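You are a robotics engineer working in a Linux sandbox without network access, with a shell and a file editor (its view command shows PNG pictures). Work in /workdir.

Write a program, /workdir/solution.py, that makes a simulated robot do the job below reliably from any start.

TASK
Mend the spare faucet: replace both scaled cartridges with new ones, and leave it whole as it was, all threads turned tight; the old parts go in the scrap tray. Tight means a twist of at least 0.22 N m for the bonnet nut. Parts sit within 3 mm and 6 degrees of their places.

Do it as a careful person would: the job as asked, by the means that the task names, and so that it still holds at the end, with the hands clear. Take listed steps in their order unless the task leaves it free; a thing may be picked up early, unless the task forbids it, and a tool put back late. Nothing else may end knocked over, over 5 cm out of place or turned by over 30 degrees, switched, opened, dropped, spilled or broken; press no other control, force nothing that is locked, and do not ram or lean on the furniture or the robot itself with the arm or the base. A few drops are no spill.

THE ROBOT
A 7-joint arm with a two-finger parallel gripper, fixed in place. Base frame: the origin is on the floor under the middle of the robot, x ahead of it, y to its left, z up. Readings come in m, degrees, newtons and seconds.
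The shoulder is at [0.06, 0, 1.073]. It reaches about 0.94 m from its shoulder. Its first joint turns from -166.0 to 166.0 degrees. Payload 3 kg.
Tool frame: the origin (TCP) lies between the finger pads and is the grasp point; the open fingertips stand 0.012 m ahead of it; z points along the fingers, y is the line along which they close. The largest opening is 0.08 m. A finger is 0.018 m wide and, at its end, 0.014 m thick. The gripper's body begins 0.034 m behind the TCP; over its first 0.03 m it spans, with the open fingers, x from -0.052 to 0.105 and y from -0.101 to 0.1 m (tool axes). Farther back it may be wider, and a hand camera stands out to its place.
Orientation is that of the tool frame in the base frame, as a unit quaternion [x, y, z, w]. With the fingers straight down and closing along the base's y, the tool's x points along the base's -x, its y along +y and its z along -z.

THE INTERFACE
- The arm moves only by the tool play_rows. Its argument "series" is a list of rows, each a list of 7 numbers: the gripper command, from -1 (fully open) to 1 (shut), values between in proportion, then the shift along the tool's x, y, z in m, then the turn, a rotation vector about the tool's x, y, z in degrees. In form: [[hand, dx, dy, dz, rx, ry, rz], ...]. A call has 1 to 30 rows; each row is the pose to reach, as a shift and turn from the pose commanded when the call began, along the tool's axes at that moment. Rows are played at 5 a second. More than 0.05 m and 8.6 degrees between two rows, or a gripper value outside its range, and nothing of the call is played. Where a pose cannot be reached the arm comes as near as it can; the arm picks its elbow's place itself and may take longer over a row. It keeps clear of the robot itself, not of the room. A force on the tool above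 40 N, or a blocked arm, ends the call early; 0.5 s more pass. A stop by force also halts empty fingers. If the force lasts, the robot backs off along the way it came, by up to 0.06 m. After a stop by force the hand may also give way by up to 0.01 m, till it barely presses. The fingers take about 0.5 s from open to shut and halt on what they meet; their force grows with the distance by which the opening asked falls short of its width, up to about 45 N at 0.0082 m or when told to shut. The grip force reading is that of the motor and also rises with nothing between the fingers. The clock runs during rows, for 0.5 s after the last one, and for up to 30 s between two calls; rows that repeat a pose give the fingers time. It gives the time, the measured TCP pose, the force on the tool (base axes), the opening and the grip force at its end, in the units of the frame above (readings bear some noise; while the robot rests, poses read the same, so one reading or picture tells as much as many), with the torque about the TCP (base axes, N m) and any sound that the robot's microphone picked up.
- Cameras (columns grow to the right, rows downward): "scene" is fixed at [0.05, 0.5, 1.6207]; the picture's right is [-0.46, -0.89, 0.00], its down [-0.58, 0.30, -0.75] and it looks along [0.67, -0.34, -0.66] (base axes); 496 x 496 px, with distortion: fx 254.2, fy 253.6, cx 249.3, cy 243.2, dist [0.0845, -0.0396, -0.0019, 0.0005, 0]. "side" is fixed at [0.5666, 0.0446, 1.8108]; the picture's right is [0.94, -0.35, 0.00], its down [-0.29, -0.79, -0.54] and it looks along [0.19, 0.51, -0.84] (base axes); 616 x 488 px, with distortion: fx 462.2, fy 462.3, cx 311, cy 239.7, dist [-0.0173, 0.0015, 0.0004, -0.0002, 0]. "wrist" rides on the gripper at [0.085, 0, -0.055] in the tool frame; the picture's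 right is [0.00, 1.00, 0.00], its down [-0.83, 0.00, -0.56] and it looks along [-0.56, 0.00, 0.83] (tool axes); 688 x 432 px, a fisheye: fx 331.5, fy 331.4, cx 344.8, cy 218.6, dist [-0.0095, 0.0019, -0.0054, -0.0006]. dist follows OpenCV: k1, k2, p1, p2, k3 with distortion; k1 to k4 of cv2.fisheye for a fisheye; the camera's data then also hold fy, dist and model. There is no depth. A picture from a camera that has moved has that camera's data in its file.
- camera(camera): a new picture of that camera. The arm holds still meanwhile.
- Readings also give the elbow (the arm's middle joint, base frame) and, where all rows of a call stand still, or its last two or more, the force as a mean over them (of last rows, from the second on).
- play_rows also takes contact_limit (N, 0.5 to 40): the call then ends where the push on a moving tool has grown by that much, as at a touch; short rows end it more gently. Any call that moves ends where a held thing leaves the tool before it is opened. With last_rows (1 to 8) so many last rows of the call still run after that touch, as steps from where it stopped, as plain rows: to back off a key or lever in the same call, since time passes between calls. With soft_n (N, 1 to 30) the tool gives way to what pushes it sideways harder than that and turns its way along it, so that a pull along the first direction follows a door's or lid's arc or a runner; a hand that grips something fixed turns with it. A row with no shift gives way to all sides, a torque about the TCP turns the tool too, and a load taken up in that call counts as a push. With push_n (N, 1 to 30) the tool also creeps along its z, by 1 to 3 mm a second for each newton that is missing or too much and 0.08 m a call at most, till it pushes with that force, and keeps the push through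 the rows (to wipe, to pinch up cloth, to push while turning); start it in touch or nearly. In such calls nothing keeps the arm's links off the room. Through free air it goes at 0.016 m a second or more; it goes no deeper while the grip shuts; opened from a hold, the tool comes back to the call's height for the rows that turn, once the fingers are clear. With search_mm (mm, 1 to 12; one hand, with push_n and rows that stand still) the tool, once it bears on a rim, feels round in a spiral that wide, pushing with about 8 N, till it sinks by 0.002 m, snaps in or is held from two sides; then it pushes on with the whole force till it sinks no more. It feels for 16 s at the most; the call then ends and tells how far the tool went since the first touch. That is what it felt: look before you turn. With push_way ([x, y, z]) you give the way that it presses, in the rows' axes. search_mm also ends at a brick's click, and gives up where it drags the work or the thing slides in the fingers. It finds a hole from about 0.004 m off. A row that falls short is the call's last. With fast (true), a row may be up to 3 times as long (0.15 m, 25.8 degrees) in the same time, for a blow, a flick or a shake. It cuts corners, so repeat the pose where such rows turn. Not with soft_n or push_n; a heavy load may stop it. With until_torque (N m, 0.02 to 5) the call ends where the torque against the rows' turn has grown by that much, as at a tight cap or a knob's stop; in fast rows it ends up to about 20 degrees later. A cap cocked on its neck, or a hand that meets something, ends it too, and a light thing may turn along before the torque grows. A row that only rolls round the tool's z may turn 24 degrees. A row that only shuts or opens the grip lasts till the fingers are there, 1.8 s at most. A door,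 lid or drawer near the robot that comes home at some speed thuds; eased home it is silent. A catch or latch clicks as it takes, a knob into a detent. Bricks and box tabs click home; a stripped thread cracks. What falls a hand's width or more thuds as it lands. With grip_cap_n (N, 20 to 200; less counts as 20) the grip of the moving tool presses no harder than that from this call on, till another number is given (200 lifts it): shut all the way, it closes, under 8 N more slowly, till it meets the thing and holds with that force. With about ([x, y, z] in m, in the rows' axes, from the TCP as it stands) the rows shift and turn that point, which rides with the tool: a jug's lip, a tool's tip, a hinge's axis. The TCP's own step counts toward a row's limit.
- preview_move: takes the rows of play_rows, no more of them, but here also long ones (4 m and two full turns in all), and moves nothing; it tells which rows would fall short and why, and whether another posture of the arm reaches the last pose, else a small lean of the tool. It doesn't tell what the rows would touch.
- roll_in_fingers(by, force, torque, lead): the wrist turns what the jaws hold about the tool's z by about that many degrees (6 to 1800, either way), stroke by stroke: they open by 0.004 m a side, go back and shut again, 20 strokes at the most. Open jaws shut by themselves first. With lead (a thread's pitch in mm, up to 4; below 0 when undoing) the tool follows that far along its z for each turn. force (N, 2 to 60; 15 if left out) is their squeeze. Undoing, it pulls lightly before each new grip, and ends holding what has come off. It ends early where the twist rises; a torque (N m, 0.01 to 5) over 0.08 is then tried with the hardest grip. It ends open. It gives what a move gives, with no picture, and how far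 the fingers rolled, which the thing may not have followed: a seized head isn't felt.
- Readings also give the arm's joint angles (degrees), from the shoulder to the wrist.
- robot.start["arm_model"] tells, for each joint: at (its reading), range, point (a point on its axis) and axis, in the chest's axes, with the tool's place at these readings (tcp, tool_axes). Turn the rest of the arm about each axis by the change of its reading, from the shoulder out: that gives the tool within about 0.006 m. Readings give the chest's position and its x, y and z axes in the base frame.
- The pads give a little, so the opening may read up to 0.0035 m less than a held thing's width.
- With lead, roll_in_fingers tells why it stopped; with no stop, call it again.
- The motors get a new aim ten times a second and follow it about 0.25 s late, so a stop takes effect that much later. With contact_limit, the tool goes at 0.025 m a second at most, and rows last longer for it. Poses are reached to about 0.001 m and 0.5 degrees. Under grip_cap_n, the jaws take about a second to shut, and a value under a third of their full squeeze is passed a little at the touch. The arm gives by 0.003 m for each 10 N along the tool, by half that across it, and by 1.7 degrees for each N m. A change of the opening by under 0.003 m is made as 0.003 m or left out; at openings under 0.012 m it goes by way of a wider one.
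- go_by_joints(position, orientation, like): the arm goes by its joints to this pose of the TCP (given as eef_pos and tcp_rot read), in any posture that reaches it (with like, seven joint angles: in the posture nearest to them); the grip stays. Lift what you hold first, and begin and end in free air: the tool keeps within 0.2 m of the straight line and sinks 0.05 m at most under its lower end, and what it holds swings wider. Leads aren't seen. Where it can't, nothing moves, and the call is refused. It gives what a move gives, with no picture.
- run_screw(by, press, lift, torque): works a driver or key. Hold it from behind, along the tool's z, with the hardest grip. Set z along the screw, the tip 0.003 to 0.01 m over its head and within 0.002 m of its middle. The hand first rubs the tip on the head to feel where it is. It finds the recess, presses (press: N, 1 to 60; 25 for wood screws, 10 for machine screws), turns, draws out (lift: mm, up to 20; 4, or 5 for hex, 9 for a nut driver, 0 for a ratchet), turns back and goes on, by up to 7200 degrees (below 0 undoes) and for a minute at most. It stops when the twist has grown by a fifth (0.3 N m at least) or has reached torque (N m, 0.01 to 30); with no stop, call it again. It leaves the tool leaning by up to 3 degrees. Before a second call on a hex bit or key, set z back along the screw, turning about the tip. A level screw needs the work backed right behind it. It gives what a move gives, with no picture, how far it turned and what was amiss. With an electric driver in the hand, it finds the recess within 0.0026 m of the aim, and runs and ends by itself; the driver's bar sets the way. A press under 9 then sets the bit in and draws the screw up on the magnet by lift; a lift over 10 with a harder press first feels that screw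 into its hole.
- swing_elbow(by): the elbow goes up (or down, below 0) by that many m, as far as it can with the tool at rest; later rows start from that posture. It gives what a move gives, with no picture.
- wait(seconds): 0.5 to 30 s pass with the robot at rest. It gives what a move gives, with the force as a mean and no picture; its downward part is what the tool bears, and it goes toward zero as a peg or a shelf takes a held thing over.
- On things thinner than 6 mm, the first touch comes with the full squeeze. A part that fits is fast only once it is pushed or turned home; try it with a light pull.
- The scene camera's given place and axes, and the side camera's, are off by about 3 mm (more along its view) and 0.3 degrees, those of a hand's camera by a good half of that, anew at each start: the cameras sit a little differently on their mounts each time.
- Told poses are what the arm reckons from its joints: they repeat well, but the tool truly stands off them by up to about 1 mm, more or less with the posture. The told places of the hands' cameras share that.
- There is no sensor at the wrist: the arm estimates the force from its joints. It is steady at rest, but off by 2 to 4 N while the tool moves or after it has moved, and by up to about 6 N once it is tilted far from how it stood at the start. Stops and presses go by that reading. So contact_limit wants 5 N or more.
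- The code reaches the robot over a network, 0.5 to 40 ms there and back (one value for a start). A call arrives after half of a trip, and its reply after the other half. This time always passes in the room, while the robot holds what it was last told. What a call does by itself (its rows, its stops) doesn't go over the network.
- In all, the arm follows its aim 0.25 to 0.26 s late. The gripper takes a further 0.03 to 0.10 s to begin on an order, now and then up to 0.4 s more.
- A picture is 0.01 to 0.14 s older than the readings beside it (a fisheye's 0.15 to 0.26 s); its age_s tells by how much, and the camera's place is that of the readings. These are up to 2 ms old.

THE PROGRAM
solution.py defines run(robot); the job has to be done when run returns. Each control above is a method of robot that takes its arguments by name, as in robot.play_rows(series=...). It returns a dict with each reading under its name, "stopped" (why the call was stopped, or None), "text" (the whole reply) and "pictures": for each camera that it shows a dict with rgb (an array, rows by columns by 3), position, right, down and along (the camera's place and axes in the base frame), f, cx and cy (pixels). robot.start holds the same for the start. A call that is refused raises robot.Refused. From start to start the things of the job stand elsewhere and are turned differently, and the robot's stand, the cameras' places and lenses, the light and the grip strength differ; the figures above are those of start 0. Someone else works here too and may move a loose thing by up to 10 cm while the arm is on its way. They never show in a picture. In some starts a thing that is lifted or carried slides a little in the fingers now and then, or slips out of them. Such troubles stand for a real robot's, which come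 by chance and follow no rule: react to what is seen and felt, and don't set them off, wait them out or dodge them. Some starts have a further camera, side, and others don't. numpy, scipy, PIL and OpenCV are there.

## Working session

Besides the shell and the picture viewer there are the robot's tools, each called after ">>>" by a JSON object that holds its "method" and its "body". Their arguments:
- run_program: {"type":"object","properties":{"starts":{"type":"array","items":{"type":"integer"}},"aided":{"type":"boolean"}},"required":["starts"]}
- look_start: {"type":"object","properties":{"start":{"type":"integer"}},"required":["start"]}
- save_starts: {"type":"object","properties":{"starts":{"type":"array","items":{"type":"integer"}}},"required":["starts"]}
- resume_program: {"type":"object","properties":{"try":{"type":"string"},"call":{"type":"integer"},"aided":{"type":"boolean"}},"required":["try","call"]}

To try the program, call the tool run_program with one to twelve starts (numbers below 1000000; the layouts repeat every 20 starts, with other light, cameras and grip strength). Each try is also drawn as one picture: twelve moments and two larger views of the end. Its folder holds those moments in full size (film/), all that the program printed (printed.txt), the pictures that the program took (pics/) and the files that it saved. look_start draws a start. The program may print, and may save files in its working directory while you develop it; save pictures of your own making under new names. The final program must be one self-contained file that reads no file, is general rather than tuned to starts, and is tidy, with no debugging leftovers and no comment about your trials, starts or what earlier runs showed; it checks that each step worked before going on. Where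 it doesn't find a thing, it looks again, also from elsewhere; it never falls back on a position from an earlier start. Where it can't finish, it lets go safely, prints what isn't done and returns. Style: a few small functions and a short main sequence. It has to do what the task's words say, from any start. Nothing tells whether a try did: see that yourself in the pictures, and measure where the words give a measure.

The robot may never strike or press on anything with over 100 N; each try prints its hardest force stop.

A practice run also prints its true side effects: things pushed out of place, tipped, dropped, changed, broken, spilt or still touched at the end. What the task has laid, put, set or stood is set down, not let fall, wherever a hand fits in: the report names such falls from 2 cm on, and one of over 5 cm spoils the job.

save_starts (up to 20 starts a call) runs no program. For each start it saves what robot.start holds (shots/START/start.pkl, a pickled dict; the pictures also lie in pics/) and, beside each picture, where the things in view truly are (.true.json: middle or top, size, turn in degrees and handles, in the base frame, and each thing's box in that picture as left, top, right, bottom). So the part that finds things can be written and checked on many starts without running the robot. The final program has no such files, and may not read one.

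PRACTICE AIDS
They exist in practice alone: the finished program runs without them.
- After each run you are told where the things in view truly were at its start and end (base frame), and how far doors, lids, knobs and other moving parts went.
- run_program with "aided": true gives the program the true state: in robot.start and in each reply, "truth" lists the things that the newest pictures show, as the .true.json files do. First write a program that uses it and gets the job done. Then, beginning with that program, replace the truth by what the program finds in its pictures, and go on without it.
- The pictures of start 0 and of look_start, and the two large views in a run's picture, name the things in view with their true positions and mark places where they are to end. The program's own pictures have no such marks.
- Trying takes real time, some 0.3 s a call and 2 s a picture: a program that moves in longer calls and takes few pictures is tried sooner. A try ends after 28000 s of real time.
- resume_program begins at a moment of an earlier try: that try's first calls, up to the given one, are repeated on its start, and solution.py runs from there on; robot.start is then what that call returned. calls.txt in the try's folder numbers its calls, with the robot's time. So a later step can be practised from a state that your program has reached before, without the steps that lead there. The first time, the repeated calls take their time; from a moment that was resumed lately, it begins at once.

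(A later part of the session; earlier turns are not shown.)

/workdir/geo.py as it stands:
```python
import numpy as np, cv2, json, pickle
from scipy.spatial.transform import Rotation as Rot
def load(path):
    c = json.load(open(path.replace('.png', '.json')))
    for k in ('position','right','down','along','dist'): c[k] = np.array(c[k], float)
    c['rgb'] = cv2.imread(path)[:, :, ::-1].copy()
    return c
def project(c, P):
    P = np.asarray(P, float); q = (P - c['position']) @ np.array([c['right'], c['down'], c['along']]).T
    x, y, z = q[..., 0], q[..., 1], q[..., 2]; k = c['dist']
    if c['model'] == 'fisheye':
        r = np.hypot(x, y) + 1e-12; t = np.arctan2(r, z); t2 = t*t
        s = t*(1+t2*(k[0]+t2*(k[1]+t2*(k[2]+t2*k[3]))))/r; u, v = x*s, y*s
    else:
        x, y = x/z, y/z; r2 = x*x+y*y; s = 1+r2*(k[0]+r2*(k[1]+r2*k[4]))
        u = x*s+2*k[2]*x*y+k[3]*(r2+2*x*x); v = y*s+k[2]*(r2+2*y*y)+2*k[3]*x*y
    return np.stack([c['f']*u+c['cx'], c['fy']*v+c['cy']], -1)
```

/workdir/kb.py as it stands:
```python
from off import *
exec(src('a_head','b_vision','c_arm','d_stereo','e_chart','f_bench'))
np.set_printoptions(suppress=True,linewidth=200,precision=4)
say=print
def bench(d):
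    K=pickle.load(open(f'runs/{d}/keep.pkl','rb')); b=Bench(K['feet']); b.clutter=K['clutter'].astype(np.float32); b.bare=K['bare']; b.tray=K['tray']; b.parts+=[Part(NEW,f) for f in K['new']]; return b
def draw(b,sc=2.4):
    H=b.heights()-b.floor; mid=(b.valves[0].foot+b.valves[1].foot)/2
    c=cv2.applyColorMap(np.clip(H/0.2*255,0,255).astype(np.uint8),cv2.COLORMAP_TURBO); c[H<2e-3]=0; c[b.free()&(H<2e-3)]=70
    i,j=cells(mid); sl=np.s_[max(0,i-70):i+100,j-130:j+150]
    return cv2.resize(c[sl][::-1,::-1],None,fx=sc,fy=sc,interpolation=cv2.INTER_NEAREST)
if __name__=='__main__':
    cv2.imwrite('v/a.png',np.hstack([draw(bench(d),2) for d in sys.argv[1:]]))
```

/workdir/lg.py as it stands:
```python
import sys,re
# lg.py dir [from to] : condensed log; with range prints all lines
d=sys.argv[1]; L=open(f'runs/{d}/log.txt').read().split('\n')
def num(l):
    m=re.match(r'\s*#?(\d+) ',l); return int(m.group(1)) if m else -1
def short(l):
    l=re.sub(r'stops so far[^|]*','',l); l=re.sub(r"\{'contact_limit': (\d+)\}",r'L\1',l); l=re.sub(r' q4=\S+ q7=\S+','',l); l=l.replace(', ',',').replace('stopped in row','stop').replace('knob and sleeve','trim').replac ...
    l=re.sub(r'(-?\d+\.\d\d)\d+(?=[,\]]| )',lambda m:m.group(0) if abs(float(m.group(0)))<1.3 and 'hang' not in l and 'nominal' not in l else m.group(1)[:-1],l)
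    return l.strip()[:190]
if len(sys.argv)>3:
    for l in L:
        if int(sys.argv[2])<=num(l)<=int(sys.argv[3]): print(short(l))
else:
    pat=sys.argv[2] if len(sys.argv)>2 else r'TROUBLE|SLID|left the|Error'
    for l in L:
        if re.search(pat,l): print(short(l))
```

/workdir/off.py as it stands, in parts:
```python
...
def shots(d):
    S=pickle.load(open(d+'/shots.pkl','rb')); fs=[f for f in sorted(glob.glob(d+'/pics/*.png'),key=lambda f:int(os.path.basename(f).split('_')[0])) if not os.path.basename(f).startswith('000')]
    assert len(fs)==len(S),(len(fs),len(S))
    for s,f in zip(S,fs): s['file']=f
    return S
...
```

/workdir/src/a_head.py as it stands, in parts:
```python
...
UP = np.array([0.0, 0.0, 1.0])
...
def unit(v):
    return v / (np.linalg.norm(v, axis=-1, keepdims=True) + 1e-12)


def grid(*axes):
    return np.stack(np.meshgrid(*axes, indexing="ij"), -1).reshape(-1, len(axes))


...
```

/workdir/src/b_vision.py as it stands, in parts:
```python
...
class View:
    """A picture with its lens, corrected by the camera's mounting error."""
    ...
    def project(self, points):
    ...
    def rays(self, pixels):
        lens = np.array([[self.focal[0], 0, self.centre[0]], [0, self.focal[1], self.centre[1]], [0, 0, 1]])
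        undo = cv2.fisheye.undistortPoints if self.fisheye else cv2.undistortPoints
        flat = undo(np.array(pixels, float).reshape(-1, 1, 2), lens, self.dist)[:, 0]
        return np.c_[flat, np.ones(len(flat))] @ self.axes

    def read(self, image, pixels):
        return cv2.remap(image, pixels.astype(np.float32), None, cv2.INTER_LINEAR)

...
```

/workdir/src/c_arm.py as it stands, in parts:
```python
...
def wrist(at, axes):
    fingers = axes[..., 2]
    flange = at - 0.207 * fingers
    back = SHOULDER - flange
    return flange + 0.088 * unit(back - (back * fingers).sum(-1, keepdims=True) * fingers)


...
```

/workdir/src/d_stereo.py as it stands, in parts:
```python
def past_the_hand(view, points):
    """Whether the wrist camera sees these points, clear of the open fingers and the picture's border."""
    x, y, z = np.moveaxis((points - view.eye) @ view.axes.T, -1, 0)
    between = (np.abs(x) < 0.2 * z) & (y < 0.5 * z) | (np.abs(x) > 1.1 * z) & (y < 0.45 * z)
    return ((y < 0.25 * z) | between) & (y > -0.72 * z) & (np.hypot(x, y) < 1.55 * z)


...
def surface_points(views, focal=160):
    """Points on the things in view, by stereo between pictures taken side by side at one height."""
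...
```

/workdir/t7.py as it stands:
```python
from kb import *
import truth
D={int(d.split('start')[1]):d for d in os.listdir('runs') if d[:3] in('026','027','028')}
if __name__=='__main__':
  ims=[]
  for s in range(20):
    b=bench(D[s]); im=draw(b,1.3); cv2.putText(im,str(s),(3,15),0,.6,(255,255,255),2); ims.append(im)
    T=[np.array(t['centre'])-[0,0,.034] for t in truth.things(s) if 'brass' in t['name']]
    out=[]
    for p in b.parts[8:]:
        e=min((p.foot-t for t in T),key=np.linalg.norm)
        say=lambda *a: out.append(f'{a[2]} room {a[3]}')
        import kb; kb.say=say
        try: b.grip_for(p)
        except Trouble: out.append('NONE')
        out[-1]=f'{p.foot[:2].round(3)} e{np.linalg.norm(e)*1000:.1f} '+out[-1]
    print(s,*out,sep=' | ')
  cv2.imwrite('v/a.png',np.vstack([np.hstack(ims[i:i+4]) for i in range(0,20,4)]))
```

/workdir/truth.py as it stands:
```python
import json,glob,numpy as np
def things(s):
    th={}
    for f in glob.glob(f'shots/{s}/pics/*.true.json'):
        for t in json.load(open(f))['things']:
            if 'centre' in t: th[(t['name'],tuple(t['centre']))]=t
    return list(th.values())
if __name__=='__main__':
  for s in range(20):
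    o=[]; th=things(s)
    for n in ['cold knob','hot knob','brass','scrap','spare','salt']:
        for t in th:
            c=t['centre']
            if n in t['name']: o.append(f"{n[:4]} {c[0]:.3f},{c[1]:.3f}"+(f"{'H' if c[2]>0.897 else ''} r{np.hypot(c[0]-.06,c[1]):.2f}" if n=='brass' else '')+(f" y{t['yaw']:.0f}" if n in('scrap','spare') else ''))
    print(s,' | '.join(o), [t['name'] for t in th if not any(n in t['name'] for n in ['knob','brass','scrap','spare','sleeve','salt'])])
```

View /workdir/v/a.png

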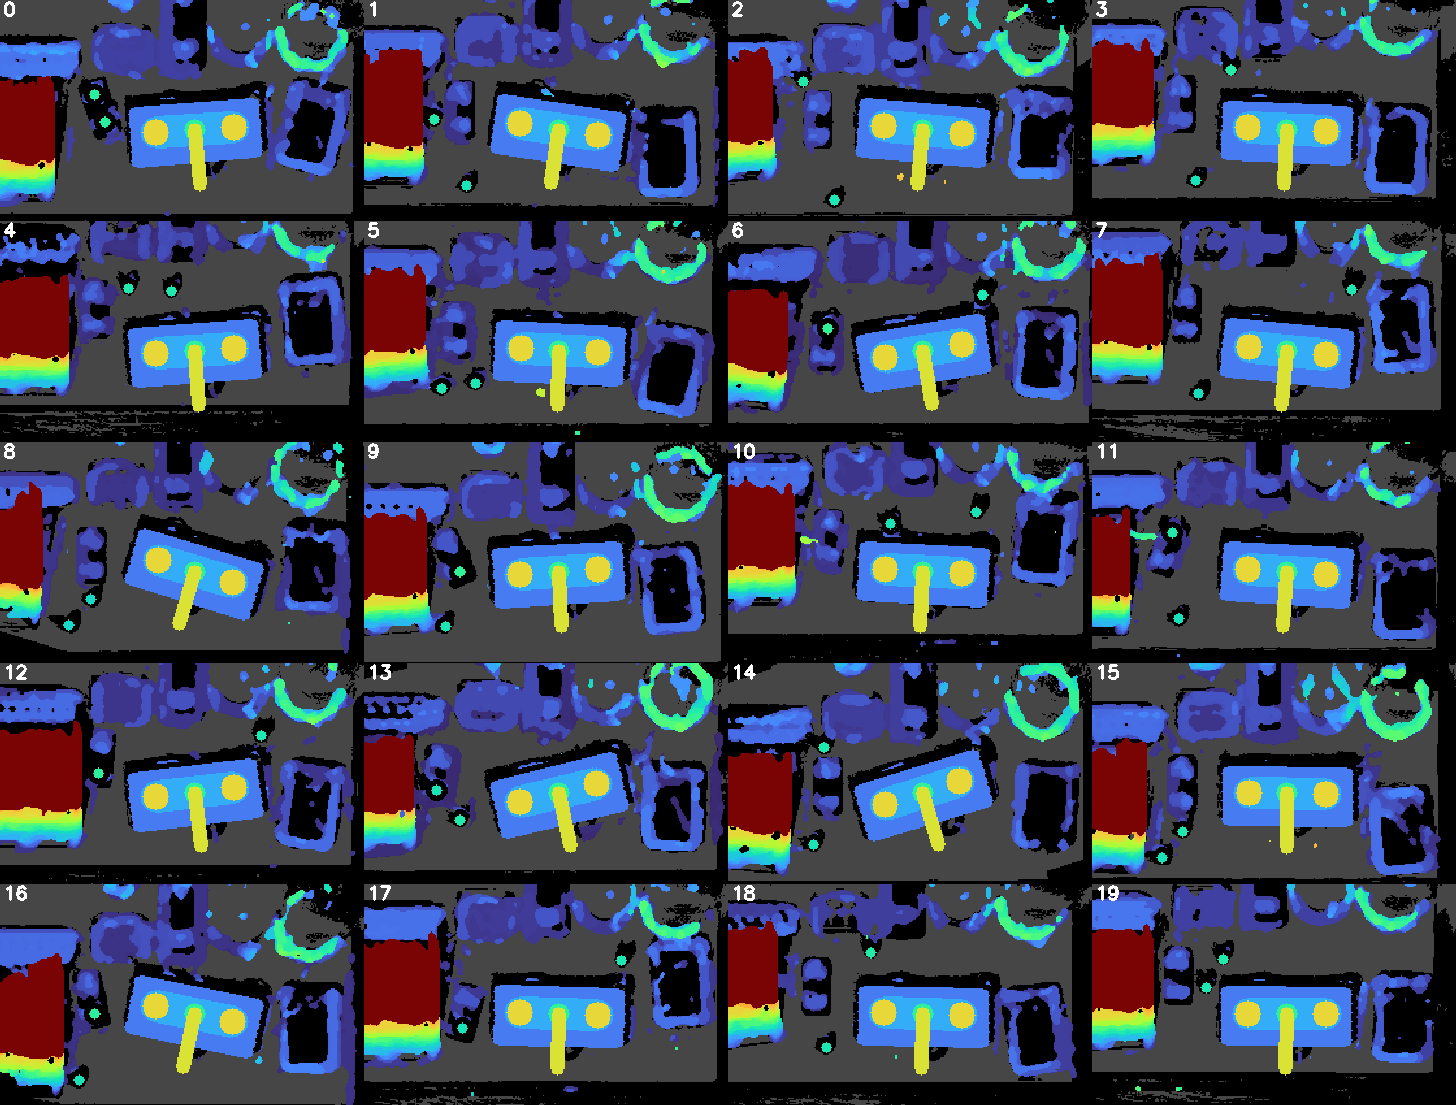

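```bash
cd /workdir && cat zoom.py | head -30; ls runs/028_start12/pics | head -40; ls shots/*/pics/*side.png | tr '\n' ' '; python3 - <<'E'
import cv2,numpy as np,glob
fs=sorted(glob.glob('runs/028_start12/pics/*wrist.png'))
ims=[cv2.imread(f) for f in fs[-4:]]
cv2.imwrite('v/a.png',np.vstack([np.hstack(ims[:2]),np.hstack(ims[2:])]))
E
```

```text
import sys,numpy as np,cv2
from geo import *
def crop(f,c,half=0.045,size=480,gain=None):
    """virtual pinhole view centred on point c, world up = picture up"""
    cam=load(f); c=np.array(c,float); a=c-cam['position']; d=np.linalg.norm(a); a/=d
    r=np.cross(a,[0,0,1.]); r/=np.linalg.norm(r); dn=np.cross(a,r)
    u=np.linspace(-half,half,size); P=c+u[None,:,None]*r+u[:,None,None]*dn
    uv=project(cam,P).astype(np.float32)
    im=cv2.remap(cam['rgb'][:,:,::-1],uv[...,0],uv[...,1],cv2.INTER_CUBIC)
    im=(255*(im/255.)**0.7).astype(np.uint8)
    cv2.putText(im,f[5:8]+' '+f.split('/')[-1][:3],(3,14),0,0.5,(0,255,255),1)
    return im
def sheet(ims,n,out='v/a.png'):
    ims=list(ims)
    while len(ims)%n: ims.append(np.zeros_like(ims[0]))
    cv2.imwrite(out,np.vstack([np.hstack(ims[i:i+n]) for i in range(0,len(ims),n)]))
def P(r,n): return f'runs/{r:03d}_start18/pics/{n:03d}_wrist.png'
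if __name__=='__main__':
    V=(0.503,0.267)
    L=[(4,12,(*V,.96)),(3,15,(.506,.417,.96)),(17,511,(.598,.24,.88)),(16,479,(.593,.12,.885)),(16,498,(*V,.94)),(5,73,(*V,.94)),(13,347,(.407,.222,.875)),(10,256,(*V,.94)),(11,285,(*V,.92)),(12,299,(.44,.527,.895)),(11,273,(*V,.99)),(13,341,(*V,.94))]
    sheet([crop(P(r,n),c,size=450) for r,n,c in L],4)
000_scene.json
000_scene.png
000_side.json
000_side.png
000_wrist.json
000_wrist.png
003_wrist.json
003_wrist.png
005_wrist.json
005_wrist.png
007_wrist.json
007_wrist.png
009_wrist.json
009_wrist.png
012_wrist.json
012_wrist.png
014_wrist.json
014_wrist.png
016_wrist.json
016_wrist.png
018_wrist.json
018_wrist.png
021_wrist.json
021_wrist.png
023_wrist.json
023_wrist.png
026_wrist.json
026_wrist.png
028_wrist.json
028_wrist.png
shots/0/pics/000_side.png shots/1/pics/000_side.png shots/10/pics/000_side.png shots/11/pics/000_side.png shots/12/pics/000_side.png shots/13/pics/000_side.png shots/14/pics/000_side.png shots/15/pics/000_side.png shots/16/pics/000_side.png shots/17/pics/000_side.png shots/18/pics/000_side.png shots/19/pics/000_side.png shots/2/pics/000_side.png shots/3/pics/000_side.png shots/4/pics/000_side.png shots/5/pics/000_side.png shots/6/pics/000_side.png shots/7/pics/000_side.png shots/8/pics/000_side.png shots/9/pics/000_side.png 
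```

View /workdir/v/a.png

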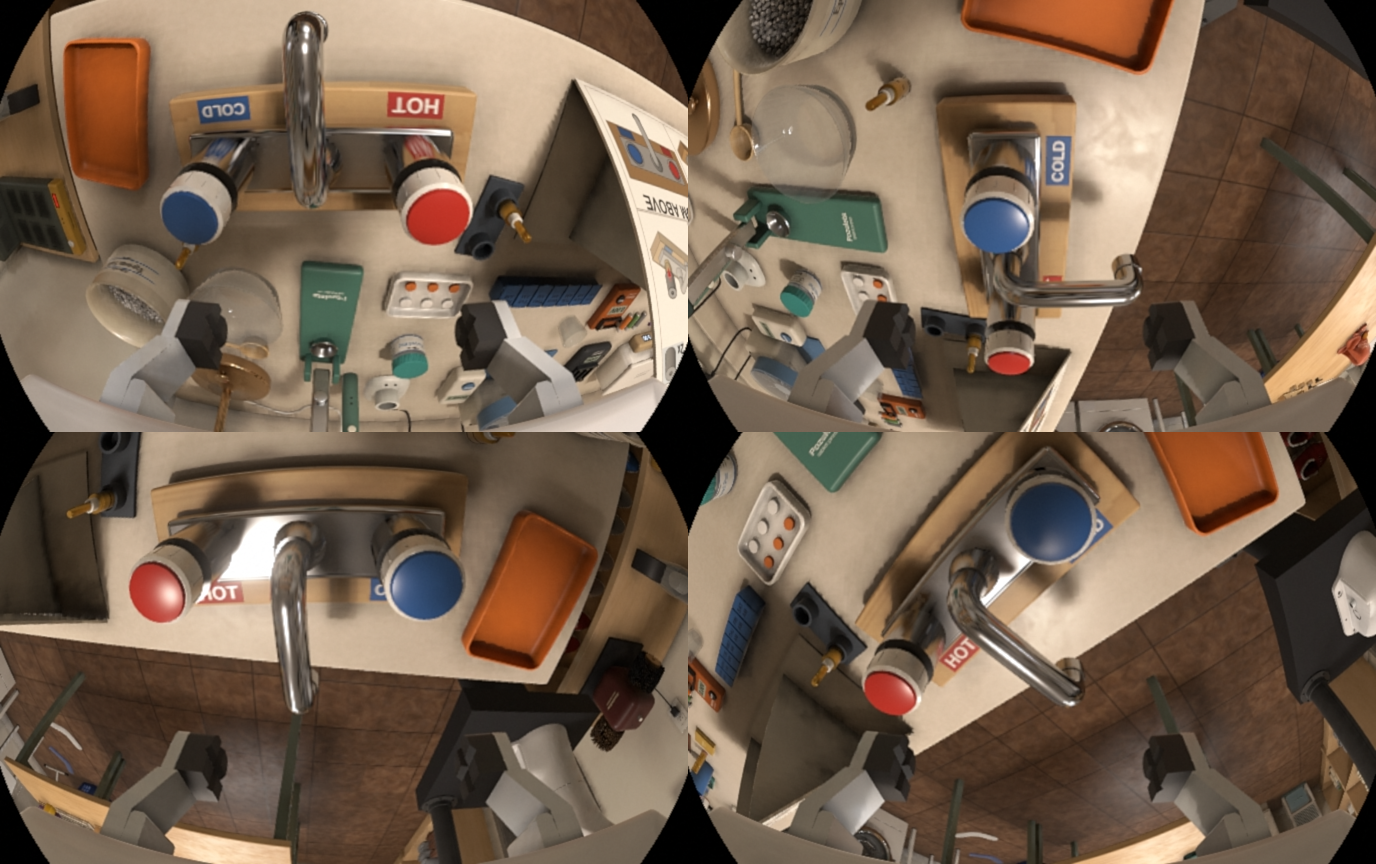

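```bash
cd /workdir && cat geo.py | head -30; cat > t8.py <<'E'
from t7 import *
from multiprocessing import Pool
def views_of(s):
    K=pickle.load(open(f'runs/{D[s]}/keep.pkl','rb'))
    S=shots('runs/'+D[s])[:12]
    return [View(load(x['file']),K['mount']) for x in S]
def job(s):
    cv2.setNumThreads(1)
    p=surface_points(views_of(s)[:8]); np.save(f'v/pts{s}.npy',p.astype(np.float32))
if __name__=='__main__':
    with Pool(2) as P: P.map(job,range(20))
E
time python3 t8.py
```

```text
import numpy as np, cv2, json, pickle
from scipy.spatial.transform import Rotation as Rot
def load(path):
    c = json.load(open(path.replace('.png', '.json')))
    for k in ('position','right','down','along','dist'): c[k] = np.array(c[k], float)
    c['rgb'] = cv2.imread(path)[:, :, ::-1].copy()
    return c
def project(c, P):
    P = np.asarray(P, float); q = (P - c['position']) @ np.array([c['right'], c['down'], c['along']]).T
    x, y, z = q[..., 0], q[..., 1], q[..., 2]; k = c['dist']
    if c['model'] == 'fisheye':
        r = np.hypot(x, y) + 1e-12; t = np.arctan2(r, z); t2 = t*t
        s = t*(1+t2*(k[0]+t2*(k[1]+t2*(k[2]+t2*k[3]))))/r; u, v = x*s, y*s
    else:
        x, y = x/z, y/z; r2 = x*x+y*y; s = 1+r2*(k[0]+r2*(k[1]+r2*k[4]))
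        u = x*s+2*k[2]*x*y+k[3]*(r2+2*x*x); v = y*s+k[2]*(r2+2*y*y)+2*k[3]*x*y
    return np.stack([c['f']*u+c['cx'], c['fy']*v+c['cy']], -1)
real	4m47.406s
user	8m30.165s
sys	0m2.875s
```

```bash
cd /workdir && cat > t9.py <<'E'
from t8 import *
ims=[]
for s in (0,2,8,11,12,14):
    b=bench(D[s]); p=np.load(f'v/pts{s}.npy'); mid=(b.valves[0].foot+b.valves[1].foot)/2
    q=p[(p[:,1]>mid[1]+0.12)&(p[:,2]>0.865)]-[mid[0]-0.2,mid[1]+0.1,0.85]
    im=np.zeros((400,520,3),np.uint8); im2=im.copy()
    c=cv2.applyColorMap(np.clip(q[:,2]/0.35*255,0,255).astype(np.uint8),cv2.COLORMAP_TURBO)[:,0]
    ok=(q[:,0]>0)&(q[:,0]<.5)&(q[:,1]<.5)&(q[:,2]<.39)&(q[:,1]<.39)
    im[399-(q[ok,2]*1000).astype(int),(q[ok,0]*1000).astype(int)]=c[ok]
    im2[399-(q[ok,2]*1000).astype(int),519-(q[ok,1]*1000).astype(int)]=c[ok]
    cv2.putText(im,str(s),(3,15),0,.6,(255,255,255),2)
    ims.append(np.hstack([im[:,:400],im2[:,170:]]))
cv2.imwrite('v/a.png',np.vstack([np.hstack(ims[i:i+2]) for i in range(0,6,2)]))
E
python3 t9.py
```

```text
(no output)
```

View /workdir/v/a.png

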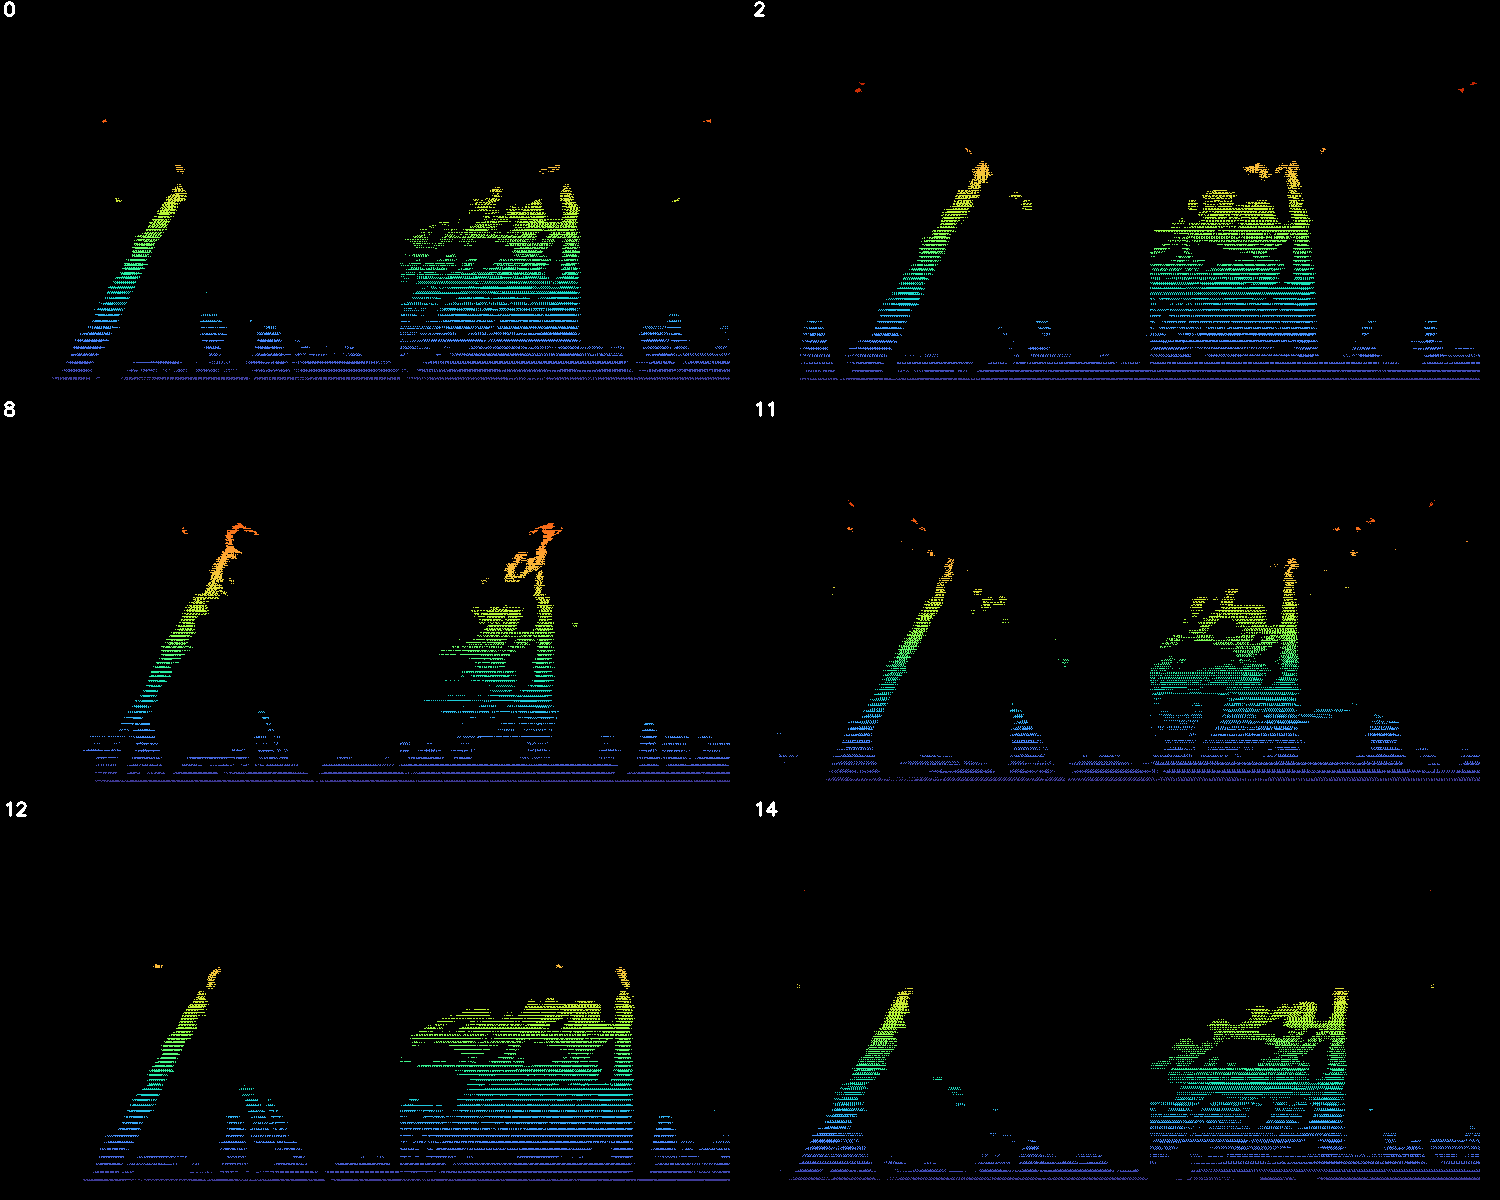

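```bash
cd /workdir && cat > t10.py <<'E'
from t8 import *
def line_match(views, starts, ends):
    share = np.linspace(0, 1, 40)[:, None]
    points = starts[:, None] + share * (ends - starts)[:, None]
    total = 0
    for view in views:
        pixels = view.project(points); way = unit(np.gradient(pixels, axis=1)); edge = view.read(view.sharp, pixels)
        agree = edge[..., 0] * (way[..., 1] ** 2 - way[..., 0] ** 2) - 2 * edge[..., 1] * way[..., 0] * way[..., 1]
        total = total + (agree * past_the_hand(view, points)).mean(1)
    return total / len(views)
for s in range(20):
    b=bench(D[s]); p=np.load(f'v/pts{s}.npy').astype(float); V=views_of(s); mid=(b.valves[0].foot+b.valves[1].foot)/2
    tall=p[(p[:,2]>b.floor+0.09)&(np.linalg.norm((p-mid)[:,:2],axis=1)>0.13)&(np.linalg.norm((p-mid)[:,:2],axis=1)<0.45)]
    rng=np.random.default_rng(0); tri=rng.choice(tall,(200,3)); ns=unit(np.cross(tri[:,1]-tri[:,0],tri[:,2]-tri[:,0]))
    on=np.abs(tall@ns.T-(tri[:,0]*ns).sum(1))<0.004; on=tall[on[:,on.sum(0).argmax()]]
    c=on.mean(0); n=np.linalg.svd(on-c,full_matrices=False)[2][2]; n*=np.sign(n[2])
    h=unit(np.cross(UP,n)); h*=np.sign(h@(c-mid)); g=unit(UP-n[2]*n)
    u0=np.percentile((on-c)@h,1); o=c+u0*h-g*(c[2]-b.floor)/g[2]
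    us=np.arange(-0.01,0.025,0.001); ws=np.arange(-0.008,0.0081,0.001); G=grid(us,ws); st=o+G[:,:1]*h+G[:,1:]*n
    m=line_match(V[:8],st+0.03*g,st+0.2*g); k=m.argmax(); o2=st[k]
    m0=m.reshape(len(us),-1)[:,8]
    vs=np.arange(0.2,0.4,0.002); st=o2+vs[:,None]*g; mt=line_match(V[:8],st+0.01*h,st+0.12*h)
    print(s,len(tall),len(on),'slope %.1f'%np.degrees(np.arccos(n[2])),'yaw %.1f'%np.degrees(np.arctan2(-h[0],h[1])),'o',o2.round(3),'du,dw',(G[k]*1000).round(),'m %.2f'%m[k],'du0 %.0f %.2f'%(us[m0.argmax()]*1000,m0.max()),'top %.3f %.2f'%(vs[mt.argmax()],mt.max()))
E
python3 t10.py
```

```text
0 17030 10827 slope 57.5 yaw -0.5 o [0.491 0.739 0.857] du,dw [ 5. -5.] m 0.72 du0 -0 0.67 top 0.308 0.12
1 30284 23782 slope 60.1 yaw -1.1 o [0.46  0.629 0.859] du,dw [ 5. -1.] m 1.25 du0 4 1.23 top 0.306 0.32
2 20927 15321 slope 58.1 yaw 3.4 o [0.39  0.791 0.857] du,dw [10. -6.] m 0.83 du0 4 0.77 top 0.342 0.16
3 27029 19223 slope 57.9 yaw -0.1 o [0.436 0.761 0.858] du,dw [ 7. -4.] m 0.78 du0 4 0.75 top 0.310 0.13
4 23021 17550 slope 60.7 yaw 0.7 o [0.392 0.706 0.86 ] du,dw [7. 0.] m 1.35 du0 7 1.35 top 0.250 0.14
5 30551 22687 slope 61.5 yaw 6.4 o [0.45  0.658 0.861] du,dw [6. 2.] m 1.33 du0 7 1.33 top 0.276 0.29
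6 15523 11084 slope 59.1 yaw -8.8 o [0.442 0.757 0.858] du,dw [ 3. -2.] m 0.90 du0 -0 0.85 top 0.248 0.07
7 33422 26985 slope 59.5 yaw -1.6 o [0.519 0.554 0.859] du,dw [6. 0.] m 1.39 du0 6 1.39 top 0.276 0.30
8 12005 8321 slope 60.9 yaw -7.0 o [0.419 0.811 0.86 ] du,dw [5. 0.] m 0.69 du0 5 0.69 top 0.272 0.12
9 27309 20471 slope 59.6 yaw 4.4 o [0.428 0.623 0.86 ] du,dw [5. 0.] m 1.38 du0 5 1.38 top 0.278 0.27
10 29542 19849 slope 60.4 yaw 0.4 o [0.526 0.72  0.859] du,dw [6. 0.] m 1.45 du0 6 1.45 top 0.306 0.18
11 11065 7543 slope 60.4 yaw -0.8 o [0.503 0.756 0.86 ] du,dw [10. -2.] m 0.97 du0 8 0.94 top 0.304 0.25
12 26807 19985 slope 59.3 yaw -0.3 o [0.353 0.735 0.86 ] du,dw [ 6. -1.] m 1.17 du0 5 1.15 top 0.308 0.16
13 13069 8842 slope 58.2 yaw 2.3 o [0.51  0.742 0.859] du,dw [ 4. -2.] m 0.84 du0 2 0.83 top 0.276 0.04
14 14692 11220 slope 58.6 yaw -5.7 o [0.434 0.738 0.857] du,dw [ 6. -5.] m 0.90 du0 -0 0.73 top 0.304 0.06
15 20510 15631 slope 61.3 yaw -2.7 o [0.438 0.63  0.861] du,dw [7. 1.] m 1.02 du0 9 1.01 top 0.306 0.24
16 22056 15425 slope 59.3 yaw -1.3 o [0.435 0.717 0.86 ] du,dw [5. 0.] m 0.90 du0 5 0.90 top 0.308 0.29
17 32269 25729 slope 60.1 yaw 2.1 o [0.46  0.697 0.861] du,dw [6. 1.] m 1.46 du0 7 1.45 top 0.252 0.18
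18 22808 14954 slope 61.0 yaw 8.1 o [0.451 0.619 0.861] du,dw [6. 2.] m 1.34 du0 7 1.31 top 0.276 0.15
19 28829 21888 slope 59.0 yaw 2.7 o [0.415 0.749 0.86 ] du,dw [6. 0.] m 1.28 du0 6 1.28 top 0.252 0.14
```

```bash
cd /workdir && cat > t11.py <<'E'
from t8 import *
V=views_of(12); v=V[8]
for px in [(597,118),(572,238),(572,85),(527,222)]:
    r=v.rays([px])[0]; print(px,(v.eye+r*(0.863-v.eye[2])/r[2]).round(3))
E
python3 t11.py; python3 lg.py 026_start18 'grip|spot|knob top|stem top|turned' | head -40; grep -h "knob" runs/026_start18/*.txt | grep -v "^ *#\|^[0-9]" | head -5 | cut -c1-900; ls runs/026_start18
```

```text
(597, 118) [0.389 0.783 0.863]
(572, 238) [0.542 0.826 0.863]
(572, 85) [0.366 0.736 0.863]
(527, 222) [0.526 0.742 0.863]
#29 [68] grip hot trim [43.0,0.0] 4
#43 [85] spot hot trim [0.6225,0.3025,0.9073,42.9,-0.1485] room 3 spare 0.021
#128 [194] spot bonnet nut [0.4125,0.5875,0.8858,76.4,-0.3963] room 4 spare 0.0222
#138 [207] grip scaled [43.0,0.0] 4
#156 [227] spot scaled [0.4725,0.1225,0.9198,43.3,0.2131] room 4 spare 0.0294
#165 [237] grip new [54.2,0.0] 4
#226 [311] stem top 0.0004
#227 [312] grip bonnet nut [76.3,0.0] 4
#269 [365] turned 408.9 [0.21,-0.07,0.07]
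#280 [375] grip hot trim [43.0,0.0] 3
#308 [414] knob top 0.001
#309 [415] grip cold trim [46.0,0.0] 4
#323 [431] spot cold trim [0.6225,0.3025,0.9073,45.7,0.2112] room 3 spare 0.021
#406 [545] spot bonnet nut [0.405,0.22,0.8858,156.9,-0.0957] room 2 spare 0.0147
#416 [558] grip scaled [31.1,0.0] 4
#434 [579] spot scaled [0.435,0.1075,0.9198,30.9,-0.0482] room 4 spare 0.016
#444 [590] grip new [43.1,0.0] 3
#460 [607] spot new [0.615,0.2275,0.9158,43.1,8.7] room 4 spare 0.021
#472 [624] grip new [43.1,0.0] 4
#510 [671] stem top 0.0005
#511 [672] grip bonnet nut [157.2,0.0] 2
#598 [795] turned 1084.1 [0.02,0.26,-0.11]
#609 [805] grip cold trim [40.9,0.0] 3
#636 [843] knob top 0.0002
calls.txt
film
film.png
keep.pkl
log.txt
pics
printed.txt
shots.pkl
solution.py
```

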